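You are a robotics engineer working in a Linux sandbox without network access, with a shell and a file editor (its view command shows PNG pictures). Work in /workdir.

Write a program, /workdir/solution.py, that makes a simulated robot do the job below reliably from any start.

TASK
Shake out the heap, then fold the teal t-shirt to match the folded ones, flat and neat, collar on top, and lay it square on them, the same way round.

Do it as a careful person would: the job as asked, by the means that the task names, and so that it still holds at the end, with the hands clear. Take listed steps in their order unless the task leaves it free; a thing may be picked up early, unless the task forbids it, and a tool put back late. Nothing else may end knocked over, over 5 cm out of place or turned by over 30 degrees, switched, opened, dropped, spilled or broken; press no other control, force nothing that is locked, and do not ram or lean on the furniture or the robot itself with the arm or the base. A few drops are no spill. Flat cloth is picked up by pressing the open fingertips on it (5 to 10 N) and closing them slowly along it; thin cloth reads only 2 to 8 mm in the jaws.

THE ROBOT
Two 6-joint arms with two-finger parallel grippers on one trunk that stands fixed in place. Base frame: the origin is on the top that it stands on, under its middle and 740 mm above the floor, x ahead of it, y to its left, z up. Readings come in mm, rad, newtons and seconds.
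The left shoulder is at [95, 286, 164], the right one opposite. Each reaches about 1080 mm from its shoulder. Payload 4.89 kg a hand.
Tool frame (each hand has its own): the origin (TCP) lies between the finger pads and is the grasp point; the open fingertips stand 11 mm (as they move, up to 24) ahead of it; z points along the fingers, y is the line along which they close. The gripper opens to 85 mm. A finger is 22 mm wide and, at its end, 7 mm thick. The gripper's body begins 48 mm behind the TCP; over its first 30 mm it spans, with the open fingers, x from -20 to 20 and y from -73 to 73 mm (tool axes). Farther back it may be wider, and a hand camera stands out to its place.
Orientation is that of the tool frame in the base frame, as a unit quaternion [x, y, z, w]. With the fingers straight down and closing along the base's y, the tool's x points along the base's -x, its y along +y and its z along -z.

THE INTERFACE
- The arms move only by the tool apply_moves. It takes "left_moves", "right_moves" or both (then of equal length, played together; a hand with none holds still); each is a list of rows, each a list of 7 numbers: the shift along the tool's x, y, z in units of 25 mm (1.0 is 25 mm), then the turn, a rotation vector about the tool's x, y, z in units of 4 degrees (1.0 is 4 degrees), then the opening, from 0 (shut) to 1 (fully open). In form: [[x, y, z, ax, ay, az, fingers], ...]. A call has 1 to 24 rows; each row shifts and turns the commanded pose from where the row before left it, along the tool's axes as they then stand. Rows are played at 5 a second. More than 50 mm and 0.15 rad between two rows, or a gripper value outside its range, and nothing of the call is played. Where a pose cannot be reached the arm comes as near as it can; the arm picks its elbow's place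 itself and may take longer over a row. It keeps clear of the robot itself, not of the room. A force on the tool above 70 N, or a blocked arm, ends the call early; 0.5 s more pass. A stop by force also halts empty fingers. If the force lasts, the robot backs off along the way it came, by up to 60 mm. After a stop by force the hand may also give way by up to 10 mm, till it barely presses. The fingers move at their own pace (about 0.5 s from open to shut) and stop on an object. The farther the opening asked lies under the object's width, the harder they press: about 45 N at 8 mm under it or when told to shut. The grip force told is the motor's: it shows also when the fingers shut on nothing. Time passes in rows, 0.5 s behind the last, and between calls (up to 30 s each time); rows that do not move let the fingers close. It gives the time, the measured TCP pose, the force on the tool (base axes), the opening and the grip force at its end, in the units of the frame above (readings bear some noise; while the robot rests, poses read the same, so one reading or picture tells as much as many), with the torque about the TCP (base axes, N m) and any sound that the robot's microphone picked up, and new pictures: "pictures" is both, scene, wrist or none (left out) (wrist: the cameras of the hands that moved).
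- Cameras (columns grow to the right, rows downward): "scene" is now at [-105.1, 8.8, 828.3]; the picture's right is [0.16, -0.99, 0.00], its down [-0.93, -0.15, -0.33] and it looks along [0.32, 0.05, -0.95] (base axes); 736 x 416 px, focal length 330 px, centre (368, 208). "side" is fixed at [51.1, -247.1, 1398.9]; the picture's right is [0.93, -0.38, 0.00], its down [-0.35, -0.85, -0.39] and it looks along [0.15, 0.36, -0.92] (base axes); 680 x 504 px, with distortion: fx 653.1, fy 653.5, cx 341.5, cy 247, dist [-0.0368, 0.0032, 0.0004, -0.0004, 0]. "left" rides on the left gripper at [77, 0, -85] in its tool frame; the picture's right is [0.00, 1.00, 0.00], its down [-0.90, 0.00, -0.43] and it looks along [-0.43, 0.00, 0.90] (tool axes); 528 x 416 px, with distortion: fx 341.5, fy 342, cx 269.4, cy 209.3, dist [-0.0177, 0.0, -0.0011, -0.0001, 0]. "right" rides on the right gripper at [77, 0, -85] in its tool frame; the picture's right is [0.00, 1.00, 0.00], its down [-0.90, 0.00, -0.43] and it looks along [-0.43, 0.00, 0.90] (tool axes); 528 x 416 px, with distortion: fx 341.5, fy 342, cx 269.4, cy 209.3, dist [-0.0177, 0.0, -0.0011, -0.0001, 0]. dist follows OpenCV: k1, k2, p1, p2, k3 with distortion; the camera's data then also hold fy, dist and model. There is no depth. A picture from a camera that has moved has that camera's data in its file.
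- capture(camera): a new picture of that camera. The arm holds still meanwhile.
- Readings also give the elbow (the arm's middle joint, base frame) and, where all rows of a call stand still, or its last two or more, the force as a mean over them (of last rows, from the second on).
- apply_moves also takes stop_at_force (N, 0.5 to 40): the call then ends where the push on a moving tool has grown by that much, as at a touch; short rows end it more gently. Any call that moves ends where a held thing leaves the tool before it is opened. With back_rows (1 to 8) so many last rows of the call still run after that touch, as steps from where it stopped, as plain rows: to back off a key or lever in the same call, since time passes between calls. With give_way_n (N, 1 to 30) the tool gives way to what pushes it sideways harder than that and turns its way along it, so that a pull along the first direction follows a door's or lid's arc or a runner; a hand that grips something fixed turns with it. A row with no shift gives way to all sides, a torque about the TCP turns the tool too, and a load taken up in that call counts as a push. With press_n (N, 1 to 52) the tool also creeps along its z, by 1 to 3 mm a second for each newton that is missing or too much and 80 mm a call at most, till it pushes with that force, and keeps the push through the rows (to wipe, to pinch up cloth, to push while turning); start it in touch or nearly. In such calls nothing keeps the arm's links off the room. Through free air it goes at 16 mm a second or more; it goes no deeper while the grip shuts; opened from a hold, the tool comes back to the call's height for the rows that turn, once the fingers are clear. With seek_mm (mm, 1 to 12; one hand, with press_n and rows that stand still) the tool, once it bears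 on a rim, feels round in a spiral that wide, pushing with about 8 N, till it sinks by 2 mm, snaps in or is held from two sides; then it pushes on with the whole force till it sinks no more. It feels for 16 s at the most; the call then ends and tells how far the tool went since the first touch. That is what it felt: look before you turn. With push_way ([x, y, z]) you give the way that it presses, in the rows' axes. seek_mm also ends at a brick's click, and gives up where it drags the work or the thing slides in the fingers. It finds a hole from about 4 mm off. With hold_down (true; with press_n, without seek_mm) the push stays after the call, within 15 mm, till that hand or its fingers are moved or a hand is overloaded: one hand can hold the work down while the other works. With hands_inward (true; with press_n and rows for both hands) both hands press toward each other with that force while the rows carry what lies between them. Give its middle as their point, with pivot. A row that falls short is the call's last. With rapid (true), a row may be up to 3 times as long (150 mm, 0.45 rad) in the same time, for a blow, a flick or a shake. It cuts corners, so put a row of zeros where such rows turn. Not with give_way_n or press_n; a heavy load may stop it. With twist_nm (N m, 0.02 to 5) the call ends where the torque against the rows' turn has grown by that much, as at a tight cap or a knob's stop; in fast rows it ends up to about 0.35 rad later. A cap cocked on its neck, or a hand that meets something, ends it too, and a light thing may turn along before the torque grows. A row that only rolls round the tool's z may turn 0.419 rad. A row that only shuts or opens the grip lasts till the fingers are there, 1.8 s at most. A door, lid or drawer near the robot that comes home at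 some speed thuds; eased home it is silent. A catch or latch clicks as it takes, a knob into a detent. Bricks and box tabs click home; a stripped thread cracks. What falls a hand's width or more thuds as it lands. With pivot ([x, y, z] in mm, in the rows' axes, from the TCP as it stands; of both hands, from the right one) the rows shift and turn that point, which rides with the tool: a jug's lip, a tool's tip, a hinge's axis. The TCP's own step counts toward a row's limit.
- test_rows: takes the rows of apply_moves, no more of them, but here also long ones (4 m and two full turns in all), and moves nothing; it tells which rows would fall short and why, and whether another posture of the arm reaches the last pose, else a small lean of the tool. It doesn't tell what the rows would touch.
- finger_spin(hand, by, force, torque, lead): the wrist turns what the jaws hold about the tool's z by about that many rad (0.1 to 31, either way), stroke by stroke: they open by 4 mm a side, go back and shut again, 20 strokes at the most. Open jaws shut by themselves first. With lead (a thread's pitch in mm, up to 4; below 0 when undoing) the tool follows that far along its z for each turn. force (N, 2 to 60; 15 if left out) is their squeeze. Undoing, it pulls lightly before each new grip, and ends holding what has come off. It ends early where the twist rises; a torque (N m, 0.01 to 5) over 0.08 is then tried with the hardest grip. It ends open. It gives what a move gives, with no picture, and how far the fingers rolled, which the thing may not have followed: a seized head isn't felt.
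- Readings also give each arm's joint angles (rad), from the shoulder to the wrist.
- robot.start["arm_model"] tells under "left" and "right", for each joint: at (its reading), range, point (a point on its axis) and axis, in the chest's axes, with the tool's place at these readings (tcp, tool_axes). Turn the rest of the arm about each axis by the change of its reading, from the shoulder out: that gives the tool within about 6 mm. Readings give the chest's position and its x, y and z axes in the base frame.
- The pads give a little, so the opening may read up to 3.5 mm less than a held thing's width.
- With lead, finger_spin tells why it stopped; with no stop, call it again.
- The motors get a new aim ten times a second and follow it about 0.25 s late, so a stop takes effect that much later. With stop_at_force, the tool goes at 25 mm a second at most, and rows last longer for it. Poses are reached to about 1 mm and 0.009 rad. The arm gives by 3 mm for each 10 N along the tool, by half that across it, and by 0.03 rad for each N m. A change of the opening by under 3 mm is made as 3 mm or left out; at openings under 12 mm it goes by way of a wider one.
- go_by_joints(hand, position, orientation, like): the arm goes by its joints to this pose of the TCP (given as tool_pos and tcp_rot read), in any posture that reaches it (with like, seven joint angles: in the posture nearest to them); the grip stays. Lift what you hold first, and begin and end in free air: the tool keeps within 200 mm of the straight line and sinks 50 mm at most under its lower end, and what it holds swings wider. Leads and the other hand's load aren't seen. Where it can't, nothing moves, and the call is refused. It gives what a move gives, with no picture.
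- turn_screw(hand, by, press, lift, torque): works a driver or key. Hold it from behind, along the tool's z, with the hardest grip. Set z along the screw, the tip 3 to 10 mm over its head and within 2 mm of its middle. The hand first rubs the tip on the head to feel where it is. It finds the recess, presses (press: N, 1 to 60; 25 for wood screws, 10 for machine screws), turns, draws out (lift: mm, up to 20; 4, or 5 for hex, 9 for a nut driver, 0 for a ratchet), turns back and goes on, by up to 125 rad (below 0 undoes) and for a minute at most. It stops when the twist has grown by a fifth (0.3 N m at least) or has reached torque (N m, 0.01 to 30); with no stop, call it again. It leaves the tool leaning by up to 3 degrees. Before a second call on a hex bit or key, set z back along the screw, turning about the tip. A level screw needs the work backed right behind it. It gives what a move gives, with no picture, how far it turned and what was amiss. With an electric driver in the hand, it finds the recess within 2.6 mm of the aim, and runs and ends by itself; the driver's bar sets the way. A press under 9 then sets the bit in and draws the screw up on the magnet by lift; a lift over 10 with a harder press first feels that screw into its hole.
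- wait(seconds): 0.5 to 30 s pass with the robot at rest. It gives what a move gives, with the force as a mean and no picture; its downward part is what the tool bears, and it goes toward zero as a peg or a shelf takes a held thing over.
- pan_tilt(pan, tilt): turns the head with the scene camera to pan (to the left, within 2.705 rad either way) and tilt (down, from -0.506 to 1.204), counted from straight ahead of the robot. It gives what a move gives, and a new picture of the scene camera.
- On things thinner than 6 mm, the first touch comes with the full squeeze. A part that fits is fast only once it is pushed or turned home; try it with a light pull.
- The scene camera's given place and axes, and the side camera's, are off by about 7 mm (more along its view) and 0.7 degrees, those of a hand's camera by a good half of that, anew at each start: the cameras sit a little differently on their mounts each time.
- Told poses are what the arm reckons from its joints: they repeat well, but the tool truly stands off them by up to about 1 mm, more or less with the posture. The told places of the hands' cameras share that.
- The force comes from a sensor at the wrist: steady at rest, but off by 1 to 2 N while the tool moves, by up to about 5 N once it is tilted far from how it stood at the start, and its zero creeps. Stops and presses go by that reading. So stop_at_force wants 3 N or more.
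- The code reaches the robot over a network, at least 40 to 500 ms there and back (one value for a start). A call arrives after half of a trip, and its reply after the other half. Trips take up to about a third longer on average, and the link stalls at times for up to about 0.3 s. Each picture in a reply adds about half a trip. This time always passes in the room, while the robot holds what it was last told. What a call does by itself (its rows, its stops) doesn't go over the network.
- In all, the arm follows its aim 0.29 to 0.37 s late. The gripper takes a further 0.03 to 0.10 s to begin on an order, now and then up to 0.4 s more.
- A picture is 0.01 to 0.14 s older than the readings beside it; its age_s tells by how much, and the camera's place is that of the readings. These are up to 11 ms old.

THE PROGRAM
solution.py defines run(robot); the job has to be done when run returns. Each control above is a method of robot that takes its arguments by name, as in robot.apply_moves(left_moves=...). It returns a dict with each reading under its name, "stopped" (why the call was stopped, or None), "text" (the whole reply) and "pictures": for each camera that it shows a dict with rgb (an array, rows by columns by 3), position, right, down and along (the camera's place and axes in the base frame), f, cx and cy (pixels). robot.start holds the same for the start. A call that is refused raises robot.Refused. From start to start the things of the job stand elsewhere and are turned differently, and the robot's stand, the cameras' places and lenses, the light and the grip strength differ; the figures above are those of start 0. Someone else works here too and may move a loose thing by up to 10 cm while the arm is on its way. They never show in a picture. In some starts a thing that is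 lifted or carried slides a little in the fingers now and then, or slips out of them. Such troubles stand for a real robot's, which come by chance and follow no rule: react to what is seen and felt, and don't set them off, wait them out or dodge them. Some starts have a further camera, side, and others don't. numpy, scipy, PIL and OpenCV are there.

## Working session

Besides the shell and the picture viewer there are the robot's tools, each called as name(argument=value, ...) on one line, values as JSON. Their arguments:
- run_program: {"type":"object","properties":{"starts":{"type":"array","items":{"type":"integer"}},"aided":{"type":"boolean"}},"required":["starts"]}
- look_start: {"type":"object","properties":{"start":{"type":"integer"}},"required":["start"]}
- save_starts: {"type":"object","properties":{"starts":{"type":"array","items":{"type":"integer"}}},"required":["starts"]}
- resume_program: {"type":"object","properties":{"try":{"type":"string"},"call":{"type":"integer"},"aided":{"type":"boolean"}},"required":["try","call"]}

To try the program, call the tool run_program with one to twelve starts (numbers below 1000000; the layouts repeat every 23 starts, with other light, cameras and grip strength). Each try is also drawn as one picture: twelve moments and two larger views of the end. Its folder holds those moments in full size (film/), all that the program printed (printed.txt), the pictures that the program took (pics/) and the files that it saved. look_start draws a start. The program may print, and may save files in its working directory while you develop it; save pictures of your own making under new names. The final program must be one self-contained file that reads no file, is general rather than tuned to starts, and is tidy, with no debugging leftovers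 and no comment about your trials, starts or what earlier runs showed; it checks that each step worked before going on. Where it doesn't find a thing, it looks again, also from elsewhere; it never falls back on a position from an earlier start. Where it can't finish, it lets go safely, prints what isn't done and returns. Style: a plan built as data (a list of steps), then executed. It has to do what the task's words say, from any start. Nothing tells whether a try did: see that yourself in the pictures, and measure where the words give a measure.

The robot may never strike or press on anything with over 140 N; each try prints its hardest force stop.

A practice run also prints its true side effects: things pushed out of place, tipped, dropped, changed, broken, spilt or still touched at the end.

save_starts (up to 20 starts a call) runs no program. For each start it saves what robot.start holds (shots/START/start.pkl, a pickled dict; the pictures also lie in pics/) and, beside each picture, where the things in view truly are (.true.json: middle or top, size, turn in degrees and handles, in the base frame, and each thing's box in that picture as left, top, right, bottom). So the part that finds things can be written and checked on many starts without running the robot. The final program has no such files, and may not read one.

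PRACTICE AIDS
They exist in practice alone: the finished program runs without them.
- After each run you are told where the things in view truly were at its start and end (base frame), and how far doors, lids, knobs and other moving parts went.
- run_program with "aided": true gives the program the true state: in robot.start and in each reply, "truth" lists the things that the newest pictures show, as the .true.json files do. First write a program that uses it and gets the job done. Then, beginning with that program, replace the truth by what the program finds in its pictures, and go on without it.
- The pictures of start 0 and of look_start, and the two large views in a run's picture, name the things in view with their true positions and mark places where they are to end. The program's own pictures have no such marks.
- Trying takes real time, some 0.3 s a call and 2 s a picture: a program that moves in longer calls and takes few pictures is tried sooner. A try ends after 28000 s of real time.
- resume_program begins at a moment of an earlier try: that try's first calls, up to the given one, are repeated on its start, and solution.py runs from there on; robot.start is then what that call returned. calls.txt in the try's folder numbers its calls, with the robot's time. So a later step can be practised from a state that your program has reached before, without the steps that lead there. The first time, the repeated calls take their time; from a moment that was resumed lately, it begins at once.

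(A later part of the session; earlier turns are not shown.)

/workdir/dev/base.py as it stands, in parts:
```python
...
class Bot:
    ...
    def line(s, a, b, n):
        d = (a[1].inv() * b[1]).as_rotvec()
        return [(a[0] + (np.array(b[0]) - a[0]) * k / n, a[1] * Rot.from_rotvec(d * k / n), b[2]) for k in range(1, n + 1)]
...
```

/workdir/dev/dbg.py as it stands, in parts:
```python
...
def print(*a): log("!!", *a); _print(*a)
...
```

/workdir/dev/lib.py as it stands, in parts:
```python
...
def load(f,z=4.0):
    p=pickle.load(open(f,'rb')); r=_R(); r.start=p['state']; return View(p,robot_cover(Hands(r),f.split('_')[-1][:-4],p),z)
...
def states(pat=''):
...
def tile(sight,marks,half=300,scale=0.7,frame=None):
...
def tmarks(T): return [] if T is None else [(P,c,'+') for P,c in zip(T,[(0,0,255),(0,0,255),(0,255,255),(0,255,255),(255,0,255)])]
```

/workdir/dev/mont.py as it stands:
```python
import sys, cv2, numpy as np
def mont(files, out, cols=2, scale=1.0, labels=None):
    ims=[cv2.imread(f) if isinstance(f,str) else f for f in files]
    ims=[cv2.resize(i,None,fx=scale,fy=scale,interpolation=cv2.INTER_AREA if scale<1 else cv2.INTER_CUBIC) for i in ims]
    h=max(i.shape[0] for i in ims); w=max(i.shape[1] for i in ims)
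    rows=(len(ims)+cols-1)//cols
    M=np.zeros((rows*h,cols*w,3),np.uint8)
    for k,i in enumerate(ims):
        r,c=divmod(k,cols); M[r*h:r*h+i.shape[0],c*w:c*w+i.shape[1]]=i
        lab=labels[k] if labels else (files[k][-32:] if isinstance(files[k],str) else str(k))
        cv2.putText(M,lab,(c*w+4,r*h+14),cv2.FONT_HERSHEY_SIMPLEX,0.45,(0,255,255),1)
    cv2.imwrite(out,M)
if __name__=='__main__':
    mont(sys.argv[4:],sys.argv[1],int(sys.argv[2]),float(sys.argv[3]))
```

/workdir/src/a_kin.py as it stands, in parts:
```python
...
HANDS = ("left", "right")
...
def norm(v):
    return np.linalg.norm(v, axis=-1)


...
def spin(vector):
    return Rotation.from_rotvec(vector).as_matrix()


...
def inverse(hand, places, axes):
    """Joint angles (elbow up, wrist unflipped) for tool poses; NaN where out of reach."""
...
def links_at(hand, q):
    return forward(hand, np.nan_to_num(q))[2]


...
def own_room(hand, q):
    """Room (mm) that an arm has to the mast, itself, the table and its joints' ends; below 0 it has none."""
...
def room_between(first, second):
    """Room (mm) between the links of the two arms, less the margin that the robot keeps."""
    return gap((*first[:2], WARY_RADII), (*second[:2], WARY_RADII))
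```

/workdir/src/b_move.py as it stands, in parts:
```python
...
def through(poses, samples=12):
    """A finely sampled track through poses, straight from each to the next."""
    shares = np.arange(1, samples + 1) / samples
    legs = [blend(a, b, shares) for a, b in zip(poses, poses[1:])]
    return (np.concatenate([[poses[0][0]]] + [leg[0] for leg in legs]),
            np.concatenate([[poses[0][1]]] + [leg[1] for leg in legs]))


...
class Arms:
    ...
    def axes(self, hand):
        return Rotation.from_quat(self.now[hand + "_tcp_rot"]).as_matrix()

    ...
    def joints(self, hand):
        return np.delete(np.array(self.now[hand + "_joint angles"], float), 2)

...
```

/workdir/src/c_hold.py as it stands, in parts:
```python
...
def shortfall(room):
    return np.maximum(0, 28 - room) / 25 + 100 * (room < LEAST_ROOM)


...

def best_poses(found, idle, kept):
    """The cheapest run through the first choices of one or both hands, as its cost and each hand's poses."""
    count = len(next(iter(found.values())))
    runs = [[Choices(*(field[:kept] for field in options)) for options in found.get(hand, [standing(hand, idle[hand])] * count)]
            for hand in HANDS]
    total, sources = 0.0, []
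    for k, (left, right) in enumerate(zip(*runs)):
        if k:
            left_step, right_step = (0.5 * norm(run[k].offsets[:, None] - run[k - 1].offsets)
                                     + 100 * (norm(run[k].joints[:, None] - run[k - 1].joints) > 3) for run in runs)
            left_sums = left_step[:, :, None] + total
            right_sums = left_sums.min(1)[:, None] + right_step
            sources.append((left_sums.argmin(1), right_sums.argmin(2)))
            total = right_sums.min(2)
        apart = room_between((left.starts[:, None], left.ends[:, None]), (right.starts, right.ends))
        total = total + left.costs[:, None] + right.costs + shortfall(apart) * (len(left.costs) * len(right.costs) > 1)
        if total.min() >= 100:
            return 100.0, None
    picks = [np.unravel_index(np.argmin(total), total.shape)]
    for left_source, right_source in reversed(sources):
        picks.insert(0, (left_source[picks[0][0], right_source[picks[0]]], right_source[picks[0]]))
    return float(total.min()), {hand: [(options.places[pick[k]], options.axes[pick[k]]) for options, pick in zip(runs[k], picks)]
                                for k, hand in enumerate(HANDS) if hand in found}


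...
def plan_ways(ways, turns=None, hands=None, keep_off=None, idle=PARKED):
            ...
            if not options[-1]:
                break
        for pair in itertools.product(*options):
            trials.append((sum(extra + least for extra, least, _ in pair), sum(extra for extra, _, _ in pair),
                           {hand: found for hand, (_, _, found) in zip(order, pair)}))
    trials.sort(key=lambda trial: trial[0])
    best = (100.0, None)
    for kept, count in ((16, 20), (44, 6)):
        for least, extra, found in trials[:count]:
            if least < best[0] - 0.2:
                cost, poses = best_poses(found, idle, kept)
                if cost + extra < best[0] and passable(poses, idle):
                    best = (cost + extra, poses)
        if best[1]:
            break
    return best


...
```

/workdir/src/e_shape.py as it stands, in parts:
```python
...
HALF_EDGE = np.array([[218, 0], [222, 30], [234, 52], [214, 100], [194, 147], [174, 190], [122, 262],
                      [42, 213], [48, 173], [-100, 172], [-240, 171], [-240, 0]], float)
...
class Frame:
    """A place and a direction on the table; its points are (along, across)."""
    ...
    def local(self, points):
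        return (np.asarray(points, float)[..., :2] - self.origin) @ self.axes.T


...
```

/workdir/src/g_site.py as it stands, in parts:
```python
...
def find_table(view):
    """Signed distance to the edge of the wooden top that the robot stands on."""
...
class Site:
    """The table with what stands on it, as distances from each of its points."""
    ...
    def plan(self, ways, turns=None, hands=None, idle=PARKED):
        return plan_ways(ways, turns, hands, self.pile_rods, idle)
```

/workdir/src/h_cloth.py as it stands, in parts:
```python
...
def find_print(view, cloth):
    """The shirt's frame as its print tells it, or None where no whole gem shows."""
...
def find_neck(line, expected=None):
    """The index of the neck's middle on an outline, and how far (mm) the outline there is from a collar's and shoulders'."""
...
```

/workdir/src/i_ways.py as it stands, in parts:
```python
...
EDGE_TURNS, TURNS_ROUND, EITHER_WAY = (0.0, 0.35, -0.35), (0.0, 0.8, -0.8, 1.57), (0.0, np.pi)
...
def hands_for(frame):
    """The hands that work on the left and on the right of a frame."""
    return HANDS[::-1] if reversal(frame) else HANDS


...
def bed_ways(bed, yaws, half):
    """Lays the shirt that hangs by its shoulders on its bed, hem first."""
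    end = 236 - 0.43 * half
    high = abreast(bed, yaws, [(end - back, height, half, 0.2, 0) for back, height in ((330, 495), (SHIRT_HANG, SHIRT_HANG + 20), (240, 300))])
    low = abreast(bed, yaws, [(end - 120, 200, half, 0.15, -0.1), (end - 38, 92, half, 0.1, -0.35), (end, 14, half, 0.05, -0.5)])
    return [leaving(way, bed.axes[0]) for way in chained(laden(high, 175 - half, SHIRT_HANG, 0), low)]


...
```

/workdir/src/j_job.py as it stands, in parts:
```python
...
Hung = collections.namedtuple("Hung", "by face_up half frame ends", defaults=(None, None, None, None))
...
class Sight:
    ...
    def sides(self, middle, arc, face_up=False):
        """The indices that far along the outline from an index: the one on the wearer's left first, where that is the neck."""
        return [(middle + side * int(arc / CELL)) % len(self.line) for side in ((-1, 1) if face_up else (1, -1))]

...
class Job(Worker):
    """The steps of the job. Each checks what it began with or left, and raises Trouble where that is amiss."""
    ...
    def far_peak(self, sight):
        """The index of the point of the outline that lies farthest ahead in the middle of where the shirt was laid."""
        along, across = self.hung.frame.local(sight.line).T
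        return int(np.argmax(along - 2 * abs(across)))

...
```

View /workdir/dev/a.png

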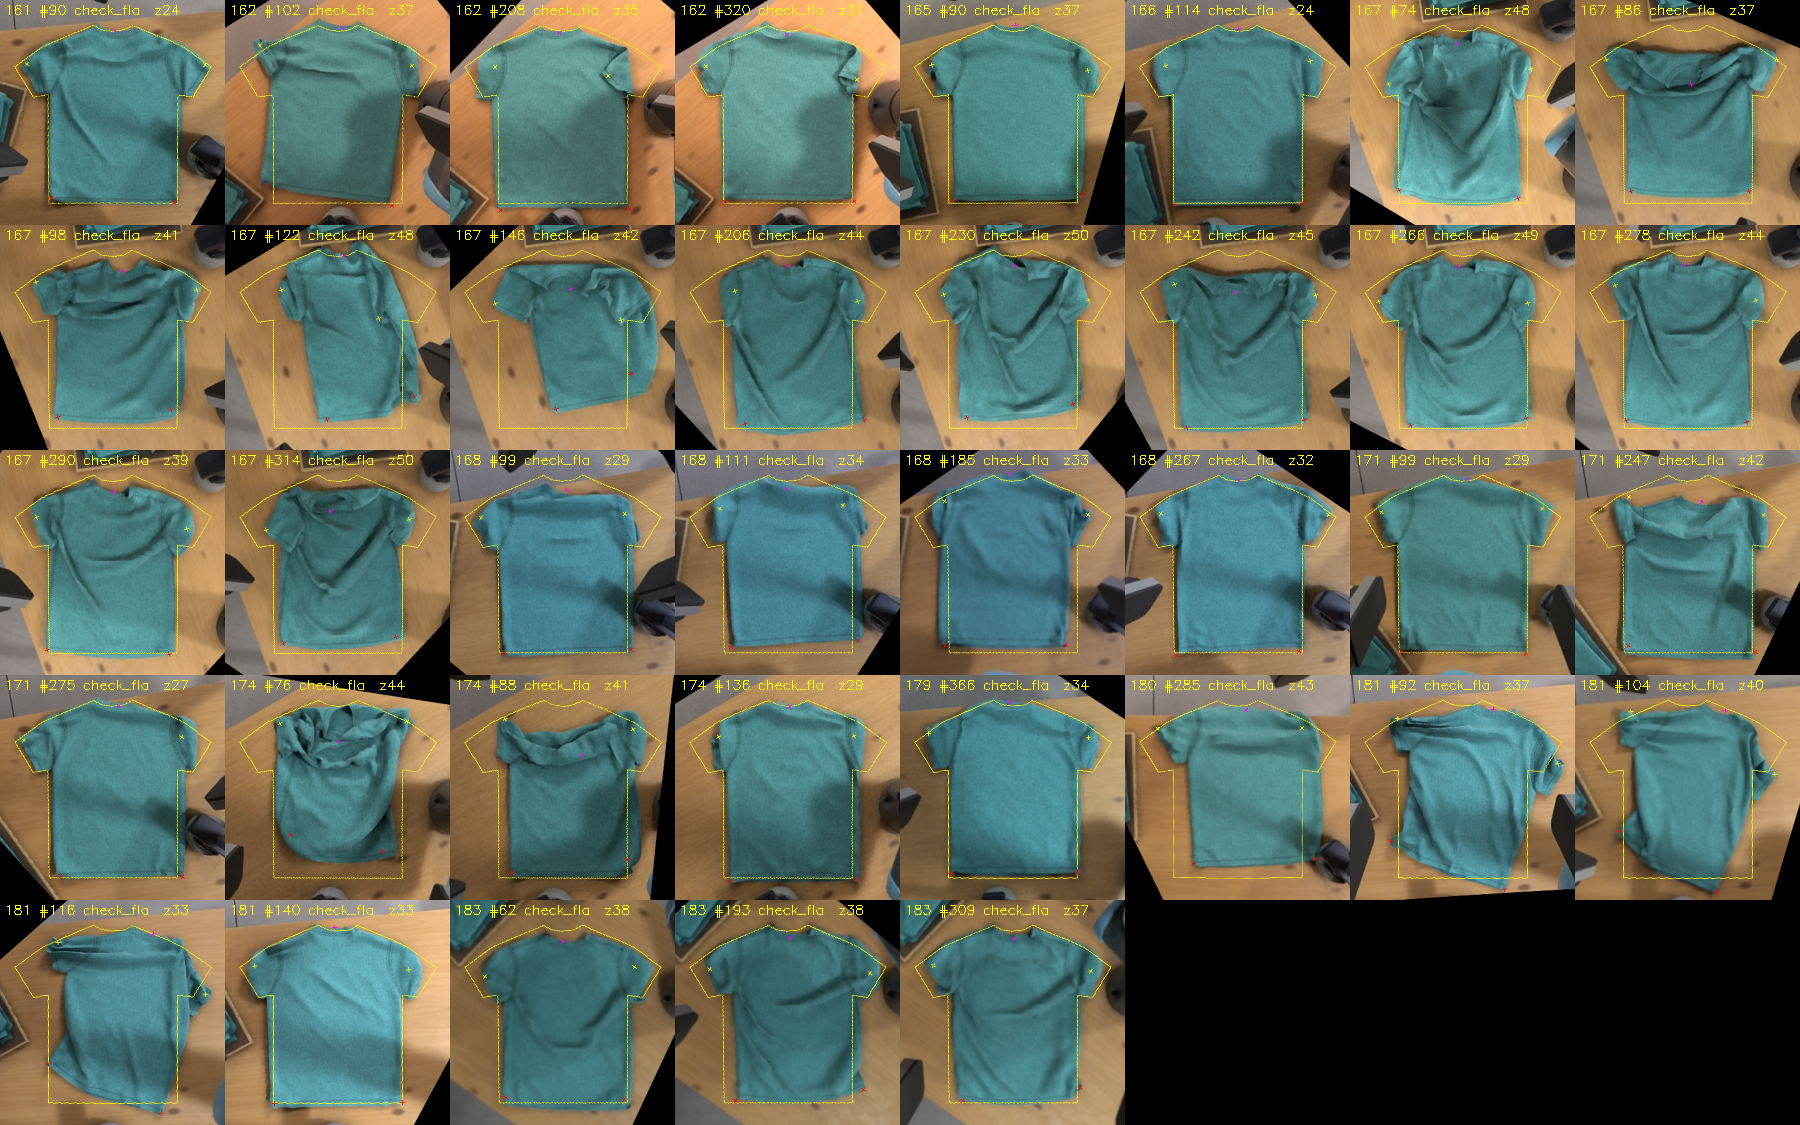

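```bash
cd /workdir; grep -E "lay_flat| hang [0-9]|plan_lift" runs/026_start167/log.txt | sed -e 's/real=[0-9]* cpu=[0-9]*//' | awk '/lay_flat/{f=1} f' | head -34 | cut -c1-210; echo; grep -E "lay_flat| hang [0-9]" runs/026_start165/log.txt | sed -e 's/real=[0-9]* cpu=[0-9]*//' | tail -11 | cut -c1-210
```

```text
#63 t=191.8   travel<approach<pinch<take<lay_flat | l [506, 177, 42] F[0.4, -0.1, -0.5] w42.1 | r [549, -76, 43] F[-0.5, -1.2, 0.7] w42.1
#64 t=192.8   approach<pinch<take<lay_flat | l [506, 177, 4] F[0.1, -0.2, 0.5] w42.1 | r [550, -75, 4] F[-1.0, -0.9, 3.7] w42.3
#65 t=200.4   squeeze<pinch<take<lay_flat | l [507, 176, 4] F[-1.4, 1.0, 7.4] w2.8 | r [550, -74, 6] F[-1.4, 0.6, 7.0] w2.3
#66 t=203.7   hang<lay_flat | l [232, 217, 518] F[-0.2, -0.4, -1.1] w2.3 | r [456, 133, 516] F[0.7, -0.1, -0.2] w2.3
#67 t=206.2   hang<lay_flat | l [203, 227, 519] F[2.0, -0.4, -1.2] w2.3 | r [485, 123, 517] F[-0.6, 0.3, -0.5] w2.3 STOP stopped in row 4 (right hand): the force on the tool changed by as muc
#68 t=209.4   shake<hang<lay_flat | l [212, 223, 518] F[0.0, 0.0, -1.3] w2.3 | r [476, 126, 518] F[0.0, 0.0, -0.5] w2.3
     hang 151
#69 t=212.1   lay<lay_flat | l [300, 429, 465] F[0.1, -0.1, -1.0] w2.3 | r [540, 339, 465] F[2.2, -0.7, -0.4] w2.3
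#70 t=215.9   put<lay<lay_flat | l [148, 9, 14] F[0.6, 0.6, -0.5] w2.3 | r [387, -78, 15] F[1.2, -0.8, 1.0] w2.3
#71 t=217.2   grip<put<lay<lay_flat | l [148, 9, 14] F[0.5, 0.2, 0.1] w33.6 | r [387, -78, 15] F[1.4, -1.0, 0.9] w34.5
#72 t=218.6   put<lay<lay_flat | l [140, -15, 79] F[0.5, 0.6, -0.3] w33.6 | r [379, -101, 79] F[1.0, -0.9, 0.0] w34.5
     plan_lift ([[428.0, -68.0], [138.0, 30.0]], None)
     plan_lift ([[416.0, -78.0], [146.0, 16.0]], None)
     plan_lift ([[440.0, -60.0], [131.0, 42.0]], (None, True))
#75 t=231.2   travel<approach<pinch<take<lay_flat | l [132, 40, 48] F[0.1, 1.0, 0.8] w42.1 | r [438, -58, 41] F[-0.6, -0.6, 0.4] w41.6
#76 t=232.3   approach<pinch<take<lay_flat | l [132, 42, 7] F[0.4, 1.1, 0.9] w42.1 | r [440, -60, 4] F[-1.1, -0.4, 0.7] w41.6
#77 t=239.3   squeeze<pinch<take<lay_flat | l [131, 42, 8] F[2.5, 2.5, 6.6] w3.7 | r [441, -59, 4] F[-0.7, 0.7, 5.9] w3.7
#78 t=242.1   hang<lay_flat | l [199, 228, 517] F[0.3, 0.1, -2.1] w3.7 | r [490, 121, 517] F[0.8, -1.2, 0.2] w2.8
#79 t=245.0   hang<lay_flat | l [157, 242, 519] F[2.0, -0.4, -0.5] w3.7 | r [532, 106, 520] F[-1.3, -0.8, -0.2] w2.8 STOP stopped in row 5 (left hand): the force on the tool changed by as much
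#80 t=248.2   shake<hang<lay_flat | l [165, 239, 519] F[0.5, -0.5, -1.3] w3.7 | r [523, 109, 519] F[0.8, -1.4, -0.1] w2.8
     hang 200
#81 t=250.9   lay<lay_flat | l [273, 454, 466] F[0.0, -0.1, -0.8] w3.7 | r [577, 344, 464] F[2.0, -1.4, 0.2] w2.8
#82 t=255.5   put<lay<lay_flat | l [122, 37, 13] F[-0.1, 2.0, 1.0] w3.7 | r [427, -76, 14] F[1.7, -0.6, 0.9] w2.8
#83 t=256.7   grip<put<lay<lay_flat | l [122, 37, 13] F[0.6, 1.5, 0.1] w34.5 | r [427, -75, 14] F[1.6, -0.8, 0.8] w34.0
#84 t=258.0   put<lay<lay_flat | l [111, 12, 79] F[0.6, 1.8, -0.2] w34.5 | r [416, -98, 79] F[1.5, -1.1, 0.2] w34.0
     plan_lift ([[445.0, -84.0], [149.0, 26.0]], (None, True))
#87 t=266.1   travel<approach<pinch<take<lay_flat | l [148, 27, 43] F[0.8, 0.3, -0.2] w42.3 | r [443, -84, 42] F[-0.5, -1.3, 0.3] w42.1
#88 t=267.1   approach<pinch<take<lay_flat | l [148, 26, 4] F[0.0, 0.6, 1.2] w42.3 | r [445, -84, 4] F[-0.9, -0.5, 2.5] w42.1
#89 t=274.6   squeeze<pinch<take<lay_flat | l [149, 26, 5] F[-0.9, 2.8, 9.1] w6.0 | r [446, -83, 6] F[0.6, -1.3, 7.3] w3.2
#90 t=278.1   hang<lay_flat | l [203, 225, 518] F[-0.1, -0.4, -0.9] w3.7 | r [487, 124, 517] F[0.6, -1.1, 0.1] w2.8
#91 t=281.1   hang<lay_flat | l [161, 240, 519] F[2.3, -0.5, -0.9] w3.7 | r [528, 107, 519] F[-2.1, -0.3, 0.0] w2.8 STOP stopped in row 6 (left hand): the force on the tool changed by as much
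#92 t=284.5   shake<hang<lay_flat | l [170, 237, 519] F[0.4, 0.1, -1.5] w3.7 | r [519, 111, 519] F[0.7, -0.6, -0.5] w2.8
     hang 196
#93 t=287.4   lay<lay_flat | l [276, 451, 466] F[-0.7, 1.7, -1.1] w3.7 | r [574, 342, 464] F[1.8, -1.9, 0.3] w2.8

#79 t=200.8   travel<approach<pinch<take<lay_flat | l [510, 15, 43] F[0.5, -0.3, 0.3] w42.5 | r [384, -273, 42] F[-0.2, 0.0, 0.2] w41.4
#80 t=202.5   approach<pinch<take<lay_flat | l [510, 16, 3] F[-0.5, 0.0, 0.5] w42.9 | r [386, -273, 3] F[0.0, -0.3, 0.5] w41.4
#81 t=209.8   squeeze<pinch<take<lay_flat | l [509, 15, 4] F[-1.5, 0.1, 7.0] w7.8 | r [386, -273, 4] F[1.0, -0.1, 5.1] w3.7
#82 t=212.1   hang<lay_flat | l [329, 69, 517] F[0.7, 0.1, -0.8] w3.3 | r [253, -221, 518] F[0.3, 0.7, -0.7] w3.7
#83 t=213.9   hang<lay_flat | l [335, 88, 518] F[-0.1, -1.4, -0.3] w3.3 | r [248, -240, 519] F[0.3, 2.3, -0.7] w3.7 STOP stopped in row 3 (left hand): the force on the tool changed by as much
#84 t=217.0   shake<hang<lay_flat | l [333, 78, 518] F[0.8, 0.0, -0.7] w3.3 | r [250, -231, 519] F[0.5, 1.0, -0.9] w3.7
     hang 170
#85 t=219.6   lay<lay_flat | l [102, 144, 465] F[0.5, -0.6, -0.3] w3.3 | r [18, -172, 464] F[0.6, 1.1, -0.4] w3.7
#86 t=223.1   put<lay<lay_flat | l [534, 30, 14] F[-1.3, -1.2, 0.2] w3.3 | r [449, -287, 15] F[-0.2, 2.1, -0.1] w3.7
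#87 t=224.2   grip<put<lay<lay_flat | l [533, 30, 14] F[-0.5, -0.1, 0.6] w34.0 | r [449, -287, 15] F[-0.3, 0.8, 0.1] w34.4
#88 t=225.3   put<lay<lay_flat | l [556, 23, 79] F[-0.3, 0.0, 0.1] w34.0 | r [472, -295, 80] F[-0.3, 0.5, -0.3] w34.4
```

```bash
cd /workdir; grep -E "choose_|survey home" runs/026_start{167,183,162}/log.txt; grep -E "put<lay<lay_flat|hang [0-9]" runs/026_start*/log.txt | grep -B1 -E "[0-9]  +put<lay<lay_flat" | python3 -c "
import sys,re,numpy as np
h=None
for l in sys.stdin:
    m=re.search(r'hang (\d+)',l)
    if m: h=int(m.group(1)); continue
    P=re.findall(r'[lr] \[(-?\d+), (-?\d+), (-?\d+)\]',l)
    if P and h:
        P=np.array(P,float); print(l[14:17],h,round(np.linalg.norm(P[0]-P[1])/2),end=' | '); h=None
"
```

```text
runs/026_start167/log.txt:     choose_lane (array([360.,  46.]), 5)
runs/026_start167/log.txt:     choose_bed (array([330., 136.]), 250)
runs/026_start167/log.txt:     choose_trail (array([396.,  10.]), -70)
runs/026_start183/log.txt:     choose_lane (array([348.,  64.]), 5)
runs/026_start183/log.txt:     choose_bed (array([288., 190.]), 215)
runs/026_start183/log.txt:     choose_trail (array([396.,  28.]), -65)
runs/026_start162/log.txt:     choose_lane (array([180., -80.]), -25)
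runs/026_start162/log.txt:     choose_bed (array([ 246., -188.]), -40)
runs/026_start162/log.txt:     choose_trail (array([ 318., -182.]), 75)
161 178 155 | 162 176 170 | 162 170 163 | 162 174 169 | 165 170 164 | 166 158 144 | 167 151 127 | 167 200 163 | 167 196 158 | 167 125 113 | 167 138 131 | 167 149 131 | 167 134 128 | 167 169 141 | 167 149 129 | 167 162 143 | 167 185 161 | 167 153 127 | 168 177 159 | 168 158 150 | 168 150 146 | 168 174 156 | 171 161 160 | 171 212 157 | 171 164 161 | 174 134 129 | 174 214 151 | 174 157 149 | 179 168 161 | 180 166 162 | 181 172 167 | 181 162 159 | 181 165 160 | 181 178 172 | 183 168 161 | 183 170 163 | 183 173 166 | 
```

```bash
cd /workdir; cat > /tmp/q65.py <<'E'
exec(open('/workdir/dev/lib.py').read())
import time
for st in map(int,sys.argv[1:]):
    fs=sorted(glob.glob(f'runs/026_start{st}/p*.pkl')); p=next(p for p in (pickle.load(open(f,'rb')) for f in fs) if 'check_flat' in p['names'])
    bed=Frame(p['frames']['bed'][:2],p['frames']['bed'][2]); site=Site(find_table(load(fs[0],0.)),Frame(p['pile'][:2],p['pile'][2])); hands=hands_for(bed)
    print(st,bed.origin,round(np.degrees(bed.angle)))
    for half in (130,145,160,171,185,200):
        w=bed_ways(bed,np.full(2,bed.angle+np.pi/2),half)
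        print('  ',half,round(site.plan(w,[EITHER_WAY]*2,hands)[0],1),round(site.plan(w,[(0,.35,-.35,np.pi,np.pi+.35,np.pi-.35)]*2,hands)[0],1),'single',[round(site.plan([x[k:k+1]*2 for x in w],[EITHER_WAY]*2,hands)[0]/2,1) for k in range(len(w[0]))],flush=True)
E
export OMP_NUM_THREADS=1; (python3 /tmp/q65.py 167 161 183 > /tmp/o5.txt 2>&1 &  python3 /tmp/q65.py 168 166 162 > /tmp/o0.txt 2>&1; wait); cat /tmp/o5.txt /tmp/o0.txt
```

```text
167 [330. 136.] 250
   130 4.4 4.2 single [0.6, 0.7, 0.0, 0.0, 0.1, 0.2, 0.2]
   145 100.0 5.1 single [0.6, 0.7, 0.0, 0.0, 0.2, 0.4, 0.4]
   160 5.0 4.8 single [0.7, 0.8, 0.1, 0.0, 0.2, 0.6, 0.6]
   171 100.0 6.0 single [0.7, 0.9, 0.1, 0.0, 0.3, 0.6, 0.8]
   185 100.0 100.0 single [0.9, 50.0, 0.1, 0.0, 0.3, 0.6, 1.2]
   200 100.0 100.0 single [1.0, 50.0, 0.3, 0.0, 0.3, 0.8, 1.7]
161 [264.  64.] -50
   130 4.2 4.2 single [0.0, 3.0, 0.0, 0.0, 0.0, 0.0, 0.0]
   145 8.2 5.6 single [0.1, 4.0, 0.0, 0.0, 0.0, 0.0, 0.0]
   160 9.1 6.7 single [0.2, 5.0, 0.0, 0.0, 0.0, 0.0, 0.0]
   171 10.2 8.0 single [0.2, 5.7, 0.1, 0.0, 0.0, 0.0, 0.0]
   185 11.0 11.0 single [0.4, 5.7, 0.3, 0.0, 0.0, 0.0, 0.0]
   200 11.7 11.7 single [0.7, 6.1, 0.6, 0.0, 0.0, 0.2, 0.0]
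183 [288. 190.] 215
   130 1.6 1.6 single [0.2, 0.3, 0.0, 0.1, 0.1, 0.2, 0.0]
   145 2.2 2.2 single [0.2, 0.3, 0.2, 0.1, 0.1, 0.2, 0.0]
   160 2.5 2.5 single [0.2, 0.3, 0.2, 0.1, 0.1, 0.3, 0.0]
   171 3.3 3.3 single [0.2, 0.3, 0.2, 0.2, 0.1, 0.5, 0.0]
   185 3.8 3.7 single [0.2, 0.3, 0.4, 0.3, 0.1, 0.5, 0.0]
   200 100.0 100.0 single [0.2, 0.3, 0.4, 0.8, 0.3, 0.6, 0.0]
168 [276.  34.] -55
   130 2.5 2.5 single [0.0, 1.3, 0.0, 0.0, 0.0, 0.0, 0.0]
   145 3.5 3.5 single [0.0, 2.4, 0.0, 0.0, 0.0, 0.0, 0.0]
   160 7.2 4.8 single [0.1, 3.2, 0.0, 0.0, 0.0, 0.0, 0.0]
   171 7.7 6.0 single [0.1, 3.7, 0.0, 0.0, 0.0, 0.2, 0.0]
   185 8.6 8.4 single [0.1, 4.4, 0.2, 0.0, 0.0, 0.2, 0.2]
   200 9.4 8.8 single [0.2, 5.0, 0.3, 0.0, 0.0, 0.2, 0.2]
166 [ 300. -146.] -15
   130 1.7 0.7 single [0.2, 0.0, 0.1, 0.0, 0.0, 0.0, 0.0]
   145 0.7 0.7 single [0.2, 0.0, 0.2, 0.0, 0.0, 0.0, 0.0]
   160 100.0 100.0 single [0.3, 0.0, 0.2, 0.0, 0.0, 0.0, 0.0]
   171 1.4 1.4 single [0.3, 0.1, 0.5, 0.0, 0.0, 0.0, 0.0]
   185 1.4 1.4 single [0.3, 0.1, 0.5, 0.0, 0.0, 0.0, 0.0]
   200 2.9 1.9 single [0.4, 0.1, 0.7, 0.0, 0.0, 0.0, 0.0]
162 [ 246. -188.] -40
   130 1.3 1.3 single [0.0, 0.0, 0.1, 0.1, 0.1, 0.0, 0.2]
   145 1.2 1.2 single [0.0, 0.0, 0.2, 0.2, 0.1, 0.0, 0.0]
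   160 1.3 1.3 single [0.0, 0.0, 0.2, 0.2, 0.2, 0.0, 0.0]
   171 2.0 2.0 single [0.0, 0.0, 0.2, 0.4, 0.2, 0.2, 0.0]
   185 2.8 2.8 single [0.0, 0.0, 0.2, 1.0, 0.3, 0.2, 0.1]
   200 100.0 100.0 single [0.0, 0.0, 0.2, 50.0, 0.4, 0.5, 0.2]
```

```bash
cd /workdir; cat > /tmp/q66.py <<'E'
exec(open('/workdir/dev/lib.py').read())
_p=passable
def passable(poses,idle):
    ok=_p(poses,idle)
    if not ok:
        q = {hand: inverse(hand, *through(stops, 5))[1:] for hand, stops in poses.items()}
        print('     ',{h:(round(own_room(h,t).min()),(int(own_room(h,t).argmin())+1)/5,round(np.abs(np.diff(t,axis=0)).max(),1)) for h,t in q.items()},round(room_between(*(links_at(hand, q.get(hand, idle[hand])) for hand in HANDS)).min()),(room_between(*(links_at(hand, q.get(hand, idle[hand])) for hand in HANDS)).argmin()+1)/5)
    return ok
for st,halves in ((167,(145,171)),(166,(160,)),(183,(200,)),(161,(171,))):
    fs=sorted(glob.glob(f'runs/026_start{st}/p*.pkl')); p=next(p for p in (pickle.load(open(f,'rb')) for f in fs) if 'check_flat' in p['names'])
    bed=Frame(p['frames']['bed'][:2],p['frames']['bed'][2]); site=Site(find_table(load(fs[0],0.)),Frame(p['pile'][:2],p['pile'][2])); hands=hands_for(bed)
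    print(st,bed.origin,round(np.degrees(bed.angle)))
    for half in halves:
        w=bed_ways(bed,np.full(2,bed.angle+np.pi/2),half)
        print('  ',half,round(site.plan(w,[EITHER_WAY]*2,hands)[0],1))
E
python3 /tmp/q66.py
```

```text
167 [330. 136.] 250
      {'left': (-27, 1.4, np.float64(0.3)), 'right': (58, 5.0, np.float64(0.2))} 25 6.0
      {'left': (-27, 1.4, np.float64(0.3)), 'right': (58, 5.0, np.float64(0.2))} 25 6.0
      {'left': (-27, 1.4, np.float64(0.3)), 'right': (58, 5.0, np.float64(0.2))} 25 6.0
      {'left': (-27, 1.4, np.float64(0.3)), 'right': (58, 5.0, np.float64(0.2))} 25 6.0
   145 100.0
      {'left': (2, 1.4, np.float64(0.4)), 'right': (27, 1.0, np.float64(0.2))} 42 6.0
      {'left': (2, 1.4, np.float64(0.4)), 'right': (27, 1.0, np.float64(0.2))} 42 6.0
      {'left': (2, 1.4, np.float64(0.4)), 'right': (27, 1.0, np.float64(0.2))} 42 6.0
      {'left': (2, 1.4, np.float64(0.4)), 'right': (27, 1.0, np.float64(0.2))} 42 6.0
   171 100.0
166 [ 300. -146.] -15
      {'left': (58, 5.0, np.float64(0.1)), 'right': (-9, 1.4, np.float64(0.6))} 169 5.4
      {'left': (58, 5.0, np.float64(0.1)), 'right': (-9, 1.4, np.float64(0.6))} 225 5.0
      {'left': (58, 5.0, np.float64(0.1)), 'right': (-7, 1.4, np.float64(0.5))} 111 5.4
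      {'left': (58, 5.0, np.float64(0.1)), 'right': (-7, 1.4, np.float64(0.5))} 169 5.0
      {'left': (58, 5.0, np.float64(0.1)), 'right': (-9, 1.4, np.float64(0.6))} 169 5.4
      {'left': (58, 5.0, np.float64(0.1)), 'right': (-9, 1.4, np.float64(0.6))} 225 5.0
      {'left': (58, 5.0, np.float64(0.1)), 'right': (-7, 1.4, np.float64(0.5))} 111 5.4
      {'left': (58, 5.0, np.float64(0.1)), 'right': (-7, 1.4, np.float64(0.5))} 169 5.0
   160 100.0
183 [288. 190.] 215
      {'left': (-13, 4.4, np.float64(0.2)), 'right': (47, 6.0, np.float64(0.2))} 100 4.0
      {'left': (-13, 4.4, np.float64(0.2)), 'right': (47, 6.0, np.float64(0.2))} 137 4.0
      {'left': (-13, 4.4, np.float64(0.2)), 'right': (47, 6.0, np.float64(0.2))} 100 4.0
      {'left': (-13, 4.4, np.float64(0.2)), 'right': (47, 6.0, np.float64(0.2))} 137 4.0
   200 100.0
161 [264.  64.] -50
      {'left': (58, 5.0, np.float64(0.2)), 'right': (-28, 1.4, np.float64(0.1))} 57 1.0
      {'left': (58, 5.0, np.float64(0.2)), 'right': (-28, 1.4, np.float64(0.1))} 57 1.0
      {'left': (58, 5.0, np.float64(0.2)), 'right': (-28, 1.4, np.float64(0.1))} 57 1.0
      {'left': (58, 5.0, np.float64(0.2)), 'right': (-28, 1.4, np.float64(0.1))} 57 1.0
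   171 10.2
```

```bash
cd /workdir; python3 - <<'E'
p='src/i_ways.py'; s=open(p).read()
p='src/c_hold.py'; s=open(p).read()
s=s.replace('''def best_poses(found, idle, kept):
    """The cheapest run through the first choices of one or both hands, as its cost and each hand's poses."""
''','''def leg_costs(hand, start, end):
    """What the room along the straight leg costs, for each choice at its end (rows) and at its start."""
    shifts = end.places[:, None] - start.places
    turns = Rotation.from_matrix((np.swapaxes(start.axes, 1, 2) @ end.axes[:, None]).reshape(-1, 3, 3)).as_rotvec()
    room = [own_room(hand, inverse(hand, start.places + share * shifts, start.axes @ spin(share * turns).reshape(*shifts.shape, 3)))
            for share in (0.35, 0.65)]
    return shortfall(np.min(room, 0) + 2).reshape(shifts.shape[:2])


def best_poses(found, idle, kept, mind_legs):
    """The cheapest run through the first choices of one or both hands, as its cost and each hand's poses."""
''')
s=s.replace('''                                     + 100 * (norm(run[k].joints[:, None] - run[k - 1].joints) > 3) for run in runs)
''','''                                     + 100 * (norm(run[k].joints[:, None] - run[k - 1].joints) > 3)
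                                     + (leg_costs(hand, *run[k - 1:k + 1]) if mind_legs and hand in found else 0)
                                     for hand, run in zip(HANDS, runs))
''')
s=s.replace('''        for least, extra, found in trials[:count]:
            if least < best[0] - 0.2:
                cost, poses = best_poses(found, idle, kept)
                if cost + extra < best[0] and passable(poses, idle):
                    best = (cost + extra, poses)
''','''        for least, extra, found in trials[:count]:
            for mind_legs in (False, True) if least < best[0] - 0.2 else ():
                cost, poses = best_poses(found, idle, kept, mind_legs)
                if cost + extra < best[0] and passable(poses, idle):
                    best = (cost + extra, poses)
                if cost + extra >= best[0]:
                    break
''')
open(p,'w').write(s)
E
export OMP_NUM_THREADS=1; (time python3 /tmp/q65.py 167 166 > /tmp/o5.txt 2>&1 &  SKIP=0 python3 dev/v3.py 10 0.6 026_start179 026_start180 > /tmp/o0.txt 2>&1; wait); cat /tmp/o5.txt /tmp/o0.txt; cat dev/v3.py
```

```text
167 [330. 136.] 250
   130 4.4 4.2 single [0.6, 0.7, 0.0, 0.0, 0.1, 0.2, 0.2]
   145 4.9 4.7 single [0.6, 0.7, 0.0, 0.0, 0.2, 0.4, 0.4]
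   160 5.0 4.8 single [0.7, 0.8, 0.1, 0.0, 0.2, 0.6, 0.6]
   171 6.8 5.8 single [0.7, 0.9, 0.1, 0.0, 0.3, 0.6, 0.8]
   185 100.0 100.0 single [0.9, 50.0, 0.1, 0.0, 0.3, 0.6, 1.2]
   200 100.0 100.0 single [1.0, 50.0, 0.3, 0.0, 0.3, 0.8, 1.7]
166 [ 300. -146.] -15
   130 0.7 0.7 single [0.2, 0.0, 0.1, 0.0, 0.0, 0.0, 0.0]
   145 0.7 0.7 single [0.2, 0.0, 0.2, 0.0, 0.0, 0.0, 0.0]
   160 1.4 1.4 single [0.3, 0.0, 0.2, 0.0, 0.0, 0.0, 0.0]
   171 1.4 1.4 single [0.3, 0.1, 0.5, 0.0, 0.0, 0.0, 0.0]
   185 1.4 1.4 single [0.3, 0.1, 0.5, 0.0, 0.0, 0.0, 0.0]
   200 2.0 1.9 single [0.4, 0.1, 0.7, 0.0, 0.0, 0.0, 0.0]
# usage: v3.py cols scale rundirs... : each look at the loose shirt with the grips then taken
exec(open('/workdir/dev/lib.py').read())
import os,re
cols,scale=int(sys.argv[1]),float(sys.argv[2]); ims=[];labs=[]; HALF=int(os.environ.get('HALF',300)); SKIP=int(os.environ.get('SKIP',0))
def fr(t): return None if t is None else Frame(t[:2],t[2])
for pat in sys.argv[3:]:
  for d in sorted(glob.glob(pat if pat[0]=='/' else '/workdir/runs/'+pat),key=lambda d:(d.split('start')[0],int(d.split('start')[1]))):
    n0=len(ims); log=open(d+'/log.txt').read().splitlines(); shots=[]; cur=None
    for l in log:
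        m=re.match(r'#(\d+) t=([\d.]+) real=\d+ cpu=\d+ (\w*) (\S*)(.*)',l)
        if not m: continue
        if m[3] in('left','right') and re.search('see<(shake|lay_flat|check_flat|lift_heap|hang_by|spread_out)',m[4]):
            if cur is None or cur['grips'] or cur['n']<int(m[1])-2: cur=dict(n=int(m[1]),cam=m[3],grips=[],by='',t=m[2]); shots.append(cur)
        elif cur and re.match('pinch<|squeeze<|grip<lift_heap',m[4]):
            for h,x,y,z,w in re.findall(r'\| (\w) \[(-?\d+), (-?\d+), (-?\d+)\] F\[.*?\] w([\d.]+)',m[5]):
                if float(w)<25 and int(z)<60 and re.search('shake|lay_flat|lift_heap|hang_by|spread_out',m[4]): cur['grips'].append((h,int(x),int(y),float(w))); cur['by']=m[4].split('<')[-1]
    for s in shots[SKIP:]:
        f=d+'/p%03d_%s.pkl'%(s['n'],s['cam']); p=pickle.load(open(f,'rb')); F={k:fr(v) for k,v in p['frames'].items()}; pile=fr(p['pile'])
        v=load(f,4.); im=v.rgb[...,::-1].copy(); m=blobs(solid(v)&~filled(pile(CORNERS*(PILE_HALF+20))))[0]; L=outline(m); pr=find_print(v,m); i,sc=find_neck(L,pr and pr(HALF_EDGE[0])); lab=f'{"P" if pr else "-"}{sc:.1f}'
        cv2.circle(im,tuple(px(L[i]).tolist()),3,(255,255,255),-1)
        for h,x,y,w in s['grips']: cv2.circle(im,tuple(px([x,y]).tolist()),8,(0,255,0) if h=='l' else (0,140,255),2 if w>1 else 1)
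        T=p['state'].get('truth') or []
        for t in (T if isinstance(T,list) else T['things']):
            if t['name']=='teal t-shirt':
                for j,P in enumerate(t['own_corners']+[t['neck']]): cv2.drawMarker(im,tuple(px(P).tolist()),[(0,0,255),(0,0,255),(0,255,255),(0,255,255),(255,0,255)][j],cv2.MARKER_CROSS,11,2)
        C=Frame((GRID[m].min(0)+GRID[m].max(0))/2,0)
        a=np.arange(HALF,-HALF,-2/scale); c=((C(np.stack(np.meshgrid(a,a,indexing='ij'),-1))-CORNER)/CELL).astype(np.float32)
        ims.append(cv2.remap(im,c[...,1],c[...,0],cv2.INTER_AREA)); labs.append(d.split('start')[1]+'#%d %s %s'%(s['n'],s['by'][:3],lab))
    while len(ims)%cols: ims.append(np.zeros((9,9,3),np.uint8)); labs.append('')
mont(ims,'/workdir/dev/a.png',cols,1,labs)
real	0m12.854s
user	0m12.514s
sys	0m0.211s
```

View /workdir/dev/a.png

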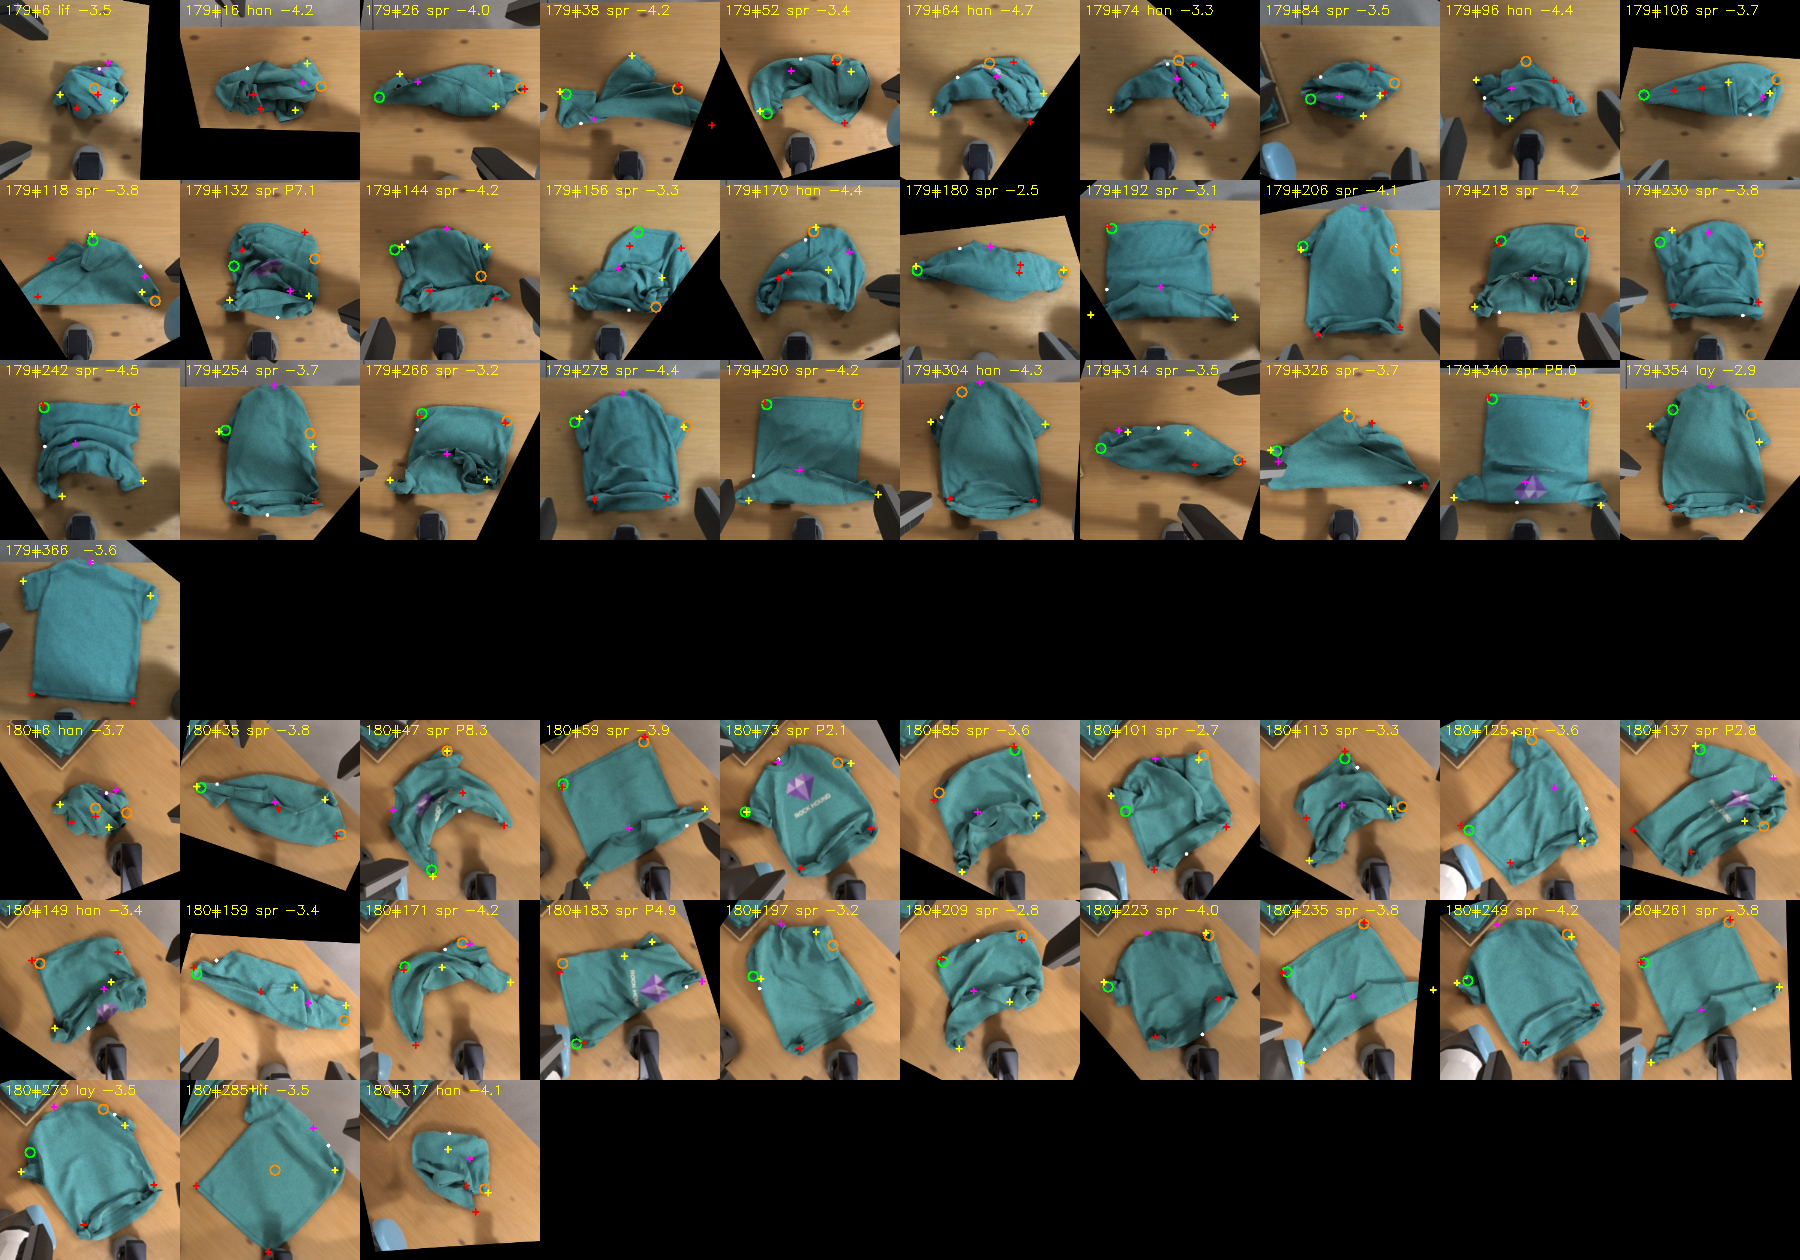

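```bash
cd /workdir; cat dev/states.py; cat > /tmp/q67.py <<'E'
exec(open('/workdir/dev/lib.py').read())
ims=[];labs=[]
for k,s,d in states('^026'):
    if len(ims)==0: print({a:(b if np.size(b)<20 else '..') for a,b in d.items() if a not in('rgb','masks','cloth')})
    break
E
python3 /tmp/q67.py
```

```text
# builds /tmp/states.pkl: looks after a two-hand spread, with truth and how the shirt hung
exec(open('/workdir/dev/lib.py').read())
import re,os
def fr(t): return None if t is None else Frame(t[:2],t[2])
OUT='/tmp/states.pkl'
S=pickle.load(open(OUT,'rb')) if os.path.exists(OUT) else {}
for pat in sys.argv[1:]:
  for d in sorted(glob.glob('/workdir/runs/'+pat)):
    half=ends=None; last=None; by=None
    for l in open(d+'/log.txt'):
        if l.startswith('     hang '): half=float(l.split()[1])
        if 'spread_once hung' in l: by=' '.join(l.split()[2:-3])
        m=re.match(r'#(\d+) t=([\d.]+) real=\d+ cpu=\d+ (\w*) (\S*)(.*)',l)
        if not m: continue
        if m[4].startswith('grip<put<lay<'):
            ends=np.array([[int(x),int(y)] for x,y in re.findall(r'\| \w \[(-?\d+), (-?\d+), ',m[5])]); last='bed' if 'lay_flat' in m[4] else 'lane'; by=None
        if m[3] in('left','right') and 'see<' in m[4] and last:
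            f=d+'/p%03d_%s.pkl'%(int(m[1]),m[3]); key=os.path.basename(d).replace('_start','_')+'#'+m[1]; where,last=last,None
            if key in S: continue
            p=pickle.load(open(f,'rb')); pile=fr(p['pile']); v=load(f,4.)
            box=np.array([at(c,z) for c in pile(CORNERS*(PILE_HALF+9)) for z in (8,PILE_TOP)]); v.hide(box)
            cloth=blobs(solid(v))[0]; T=p['state'].get('truth') or []
            t=next((t for t in (T if isinstance(T,list) else T['things']) if t['name']=='teal t-shirt'),None)
            S[key]=dict(rgb=cv2.imencode('.png',v.rgb*grown(cloth,60)[...,None])[1],masks={k:np.packbits(getattr(v,k)) for k in('teal','purple','wood','seen')},cloth=np.packbits(cloth),
                        half=half,ends=ends,where=where,by=by,lane=p['frames']['lane'],bed=p['frames']['bed'],pile=p['pile'],truth=t and np.array(t['own_corners']+[t['neck']]))
pickle.dump(S,open(OUT,'wb')); print(len(S))
{'half': 255.0, 'ends': array([[ 33, 172],
       [161, -99]]), 'where': 'lane', 'by': 'ends', 'lane': <__main__.Frame object at 0x7f22fa543b10>, 'bed': <__main__.Frame object at 0x7f22fa543c50>, 'pile': <__main__.Frame object at 0x7f22fa5929e0>, 'truth': array([[ 159., -101.,   10.],
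       [ 418.,   78.,    2.],
       [ 113.,  297.,    5.],
       [ 303.,  219.,    1.],
       [  43.,  212.,   12.]])}
```

```bash
cd /workdir; cat > /tmp/q67.py <<'E'
exec(open('/workdir/dev/lib.py').read())
ims=[];labs=[]
for k,s,d in states('^026'):
    if d['by']!='hem' or d['truth'] is None: continue
    j=Job.__new__(Job); j.hung=Hung('hem',None,d['half'],d['lane'],None); j.bed=d['bed']
    printed=find_print(s.view,s.cloth); pk=j.far_peak(s)
    nk,mis=find_neck(s.line,printed(HALF_EDGE[0]) if printed else s.line[pk])
    L=d['lane'].local(d['truth'][4])
    ims.append(tile(s,tmarks(d['truth'])+[(s.line[nk],(255,255,255),'.')]+[(s.line[i],(0,255,0),'o') for i in s.sides(nk,180)],260,0.85,d['lane'])); labs.append('%s %.1f n%d z%d'%(k[4:],mis,L[0],d['truth'][4][2]))
mont(ims,'/workdir/dev/a.png',8,1,labs); print(len(ims))
E
python3 /tmp/q67.py
```

```text
50
```

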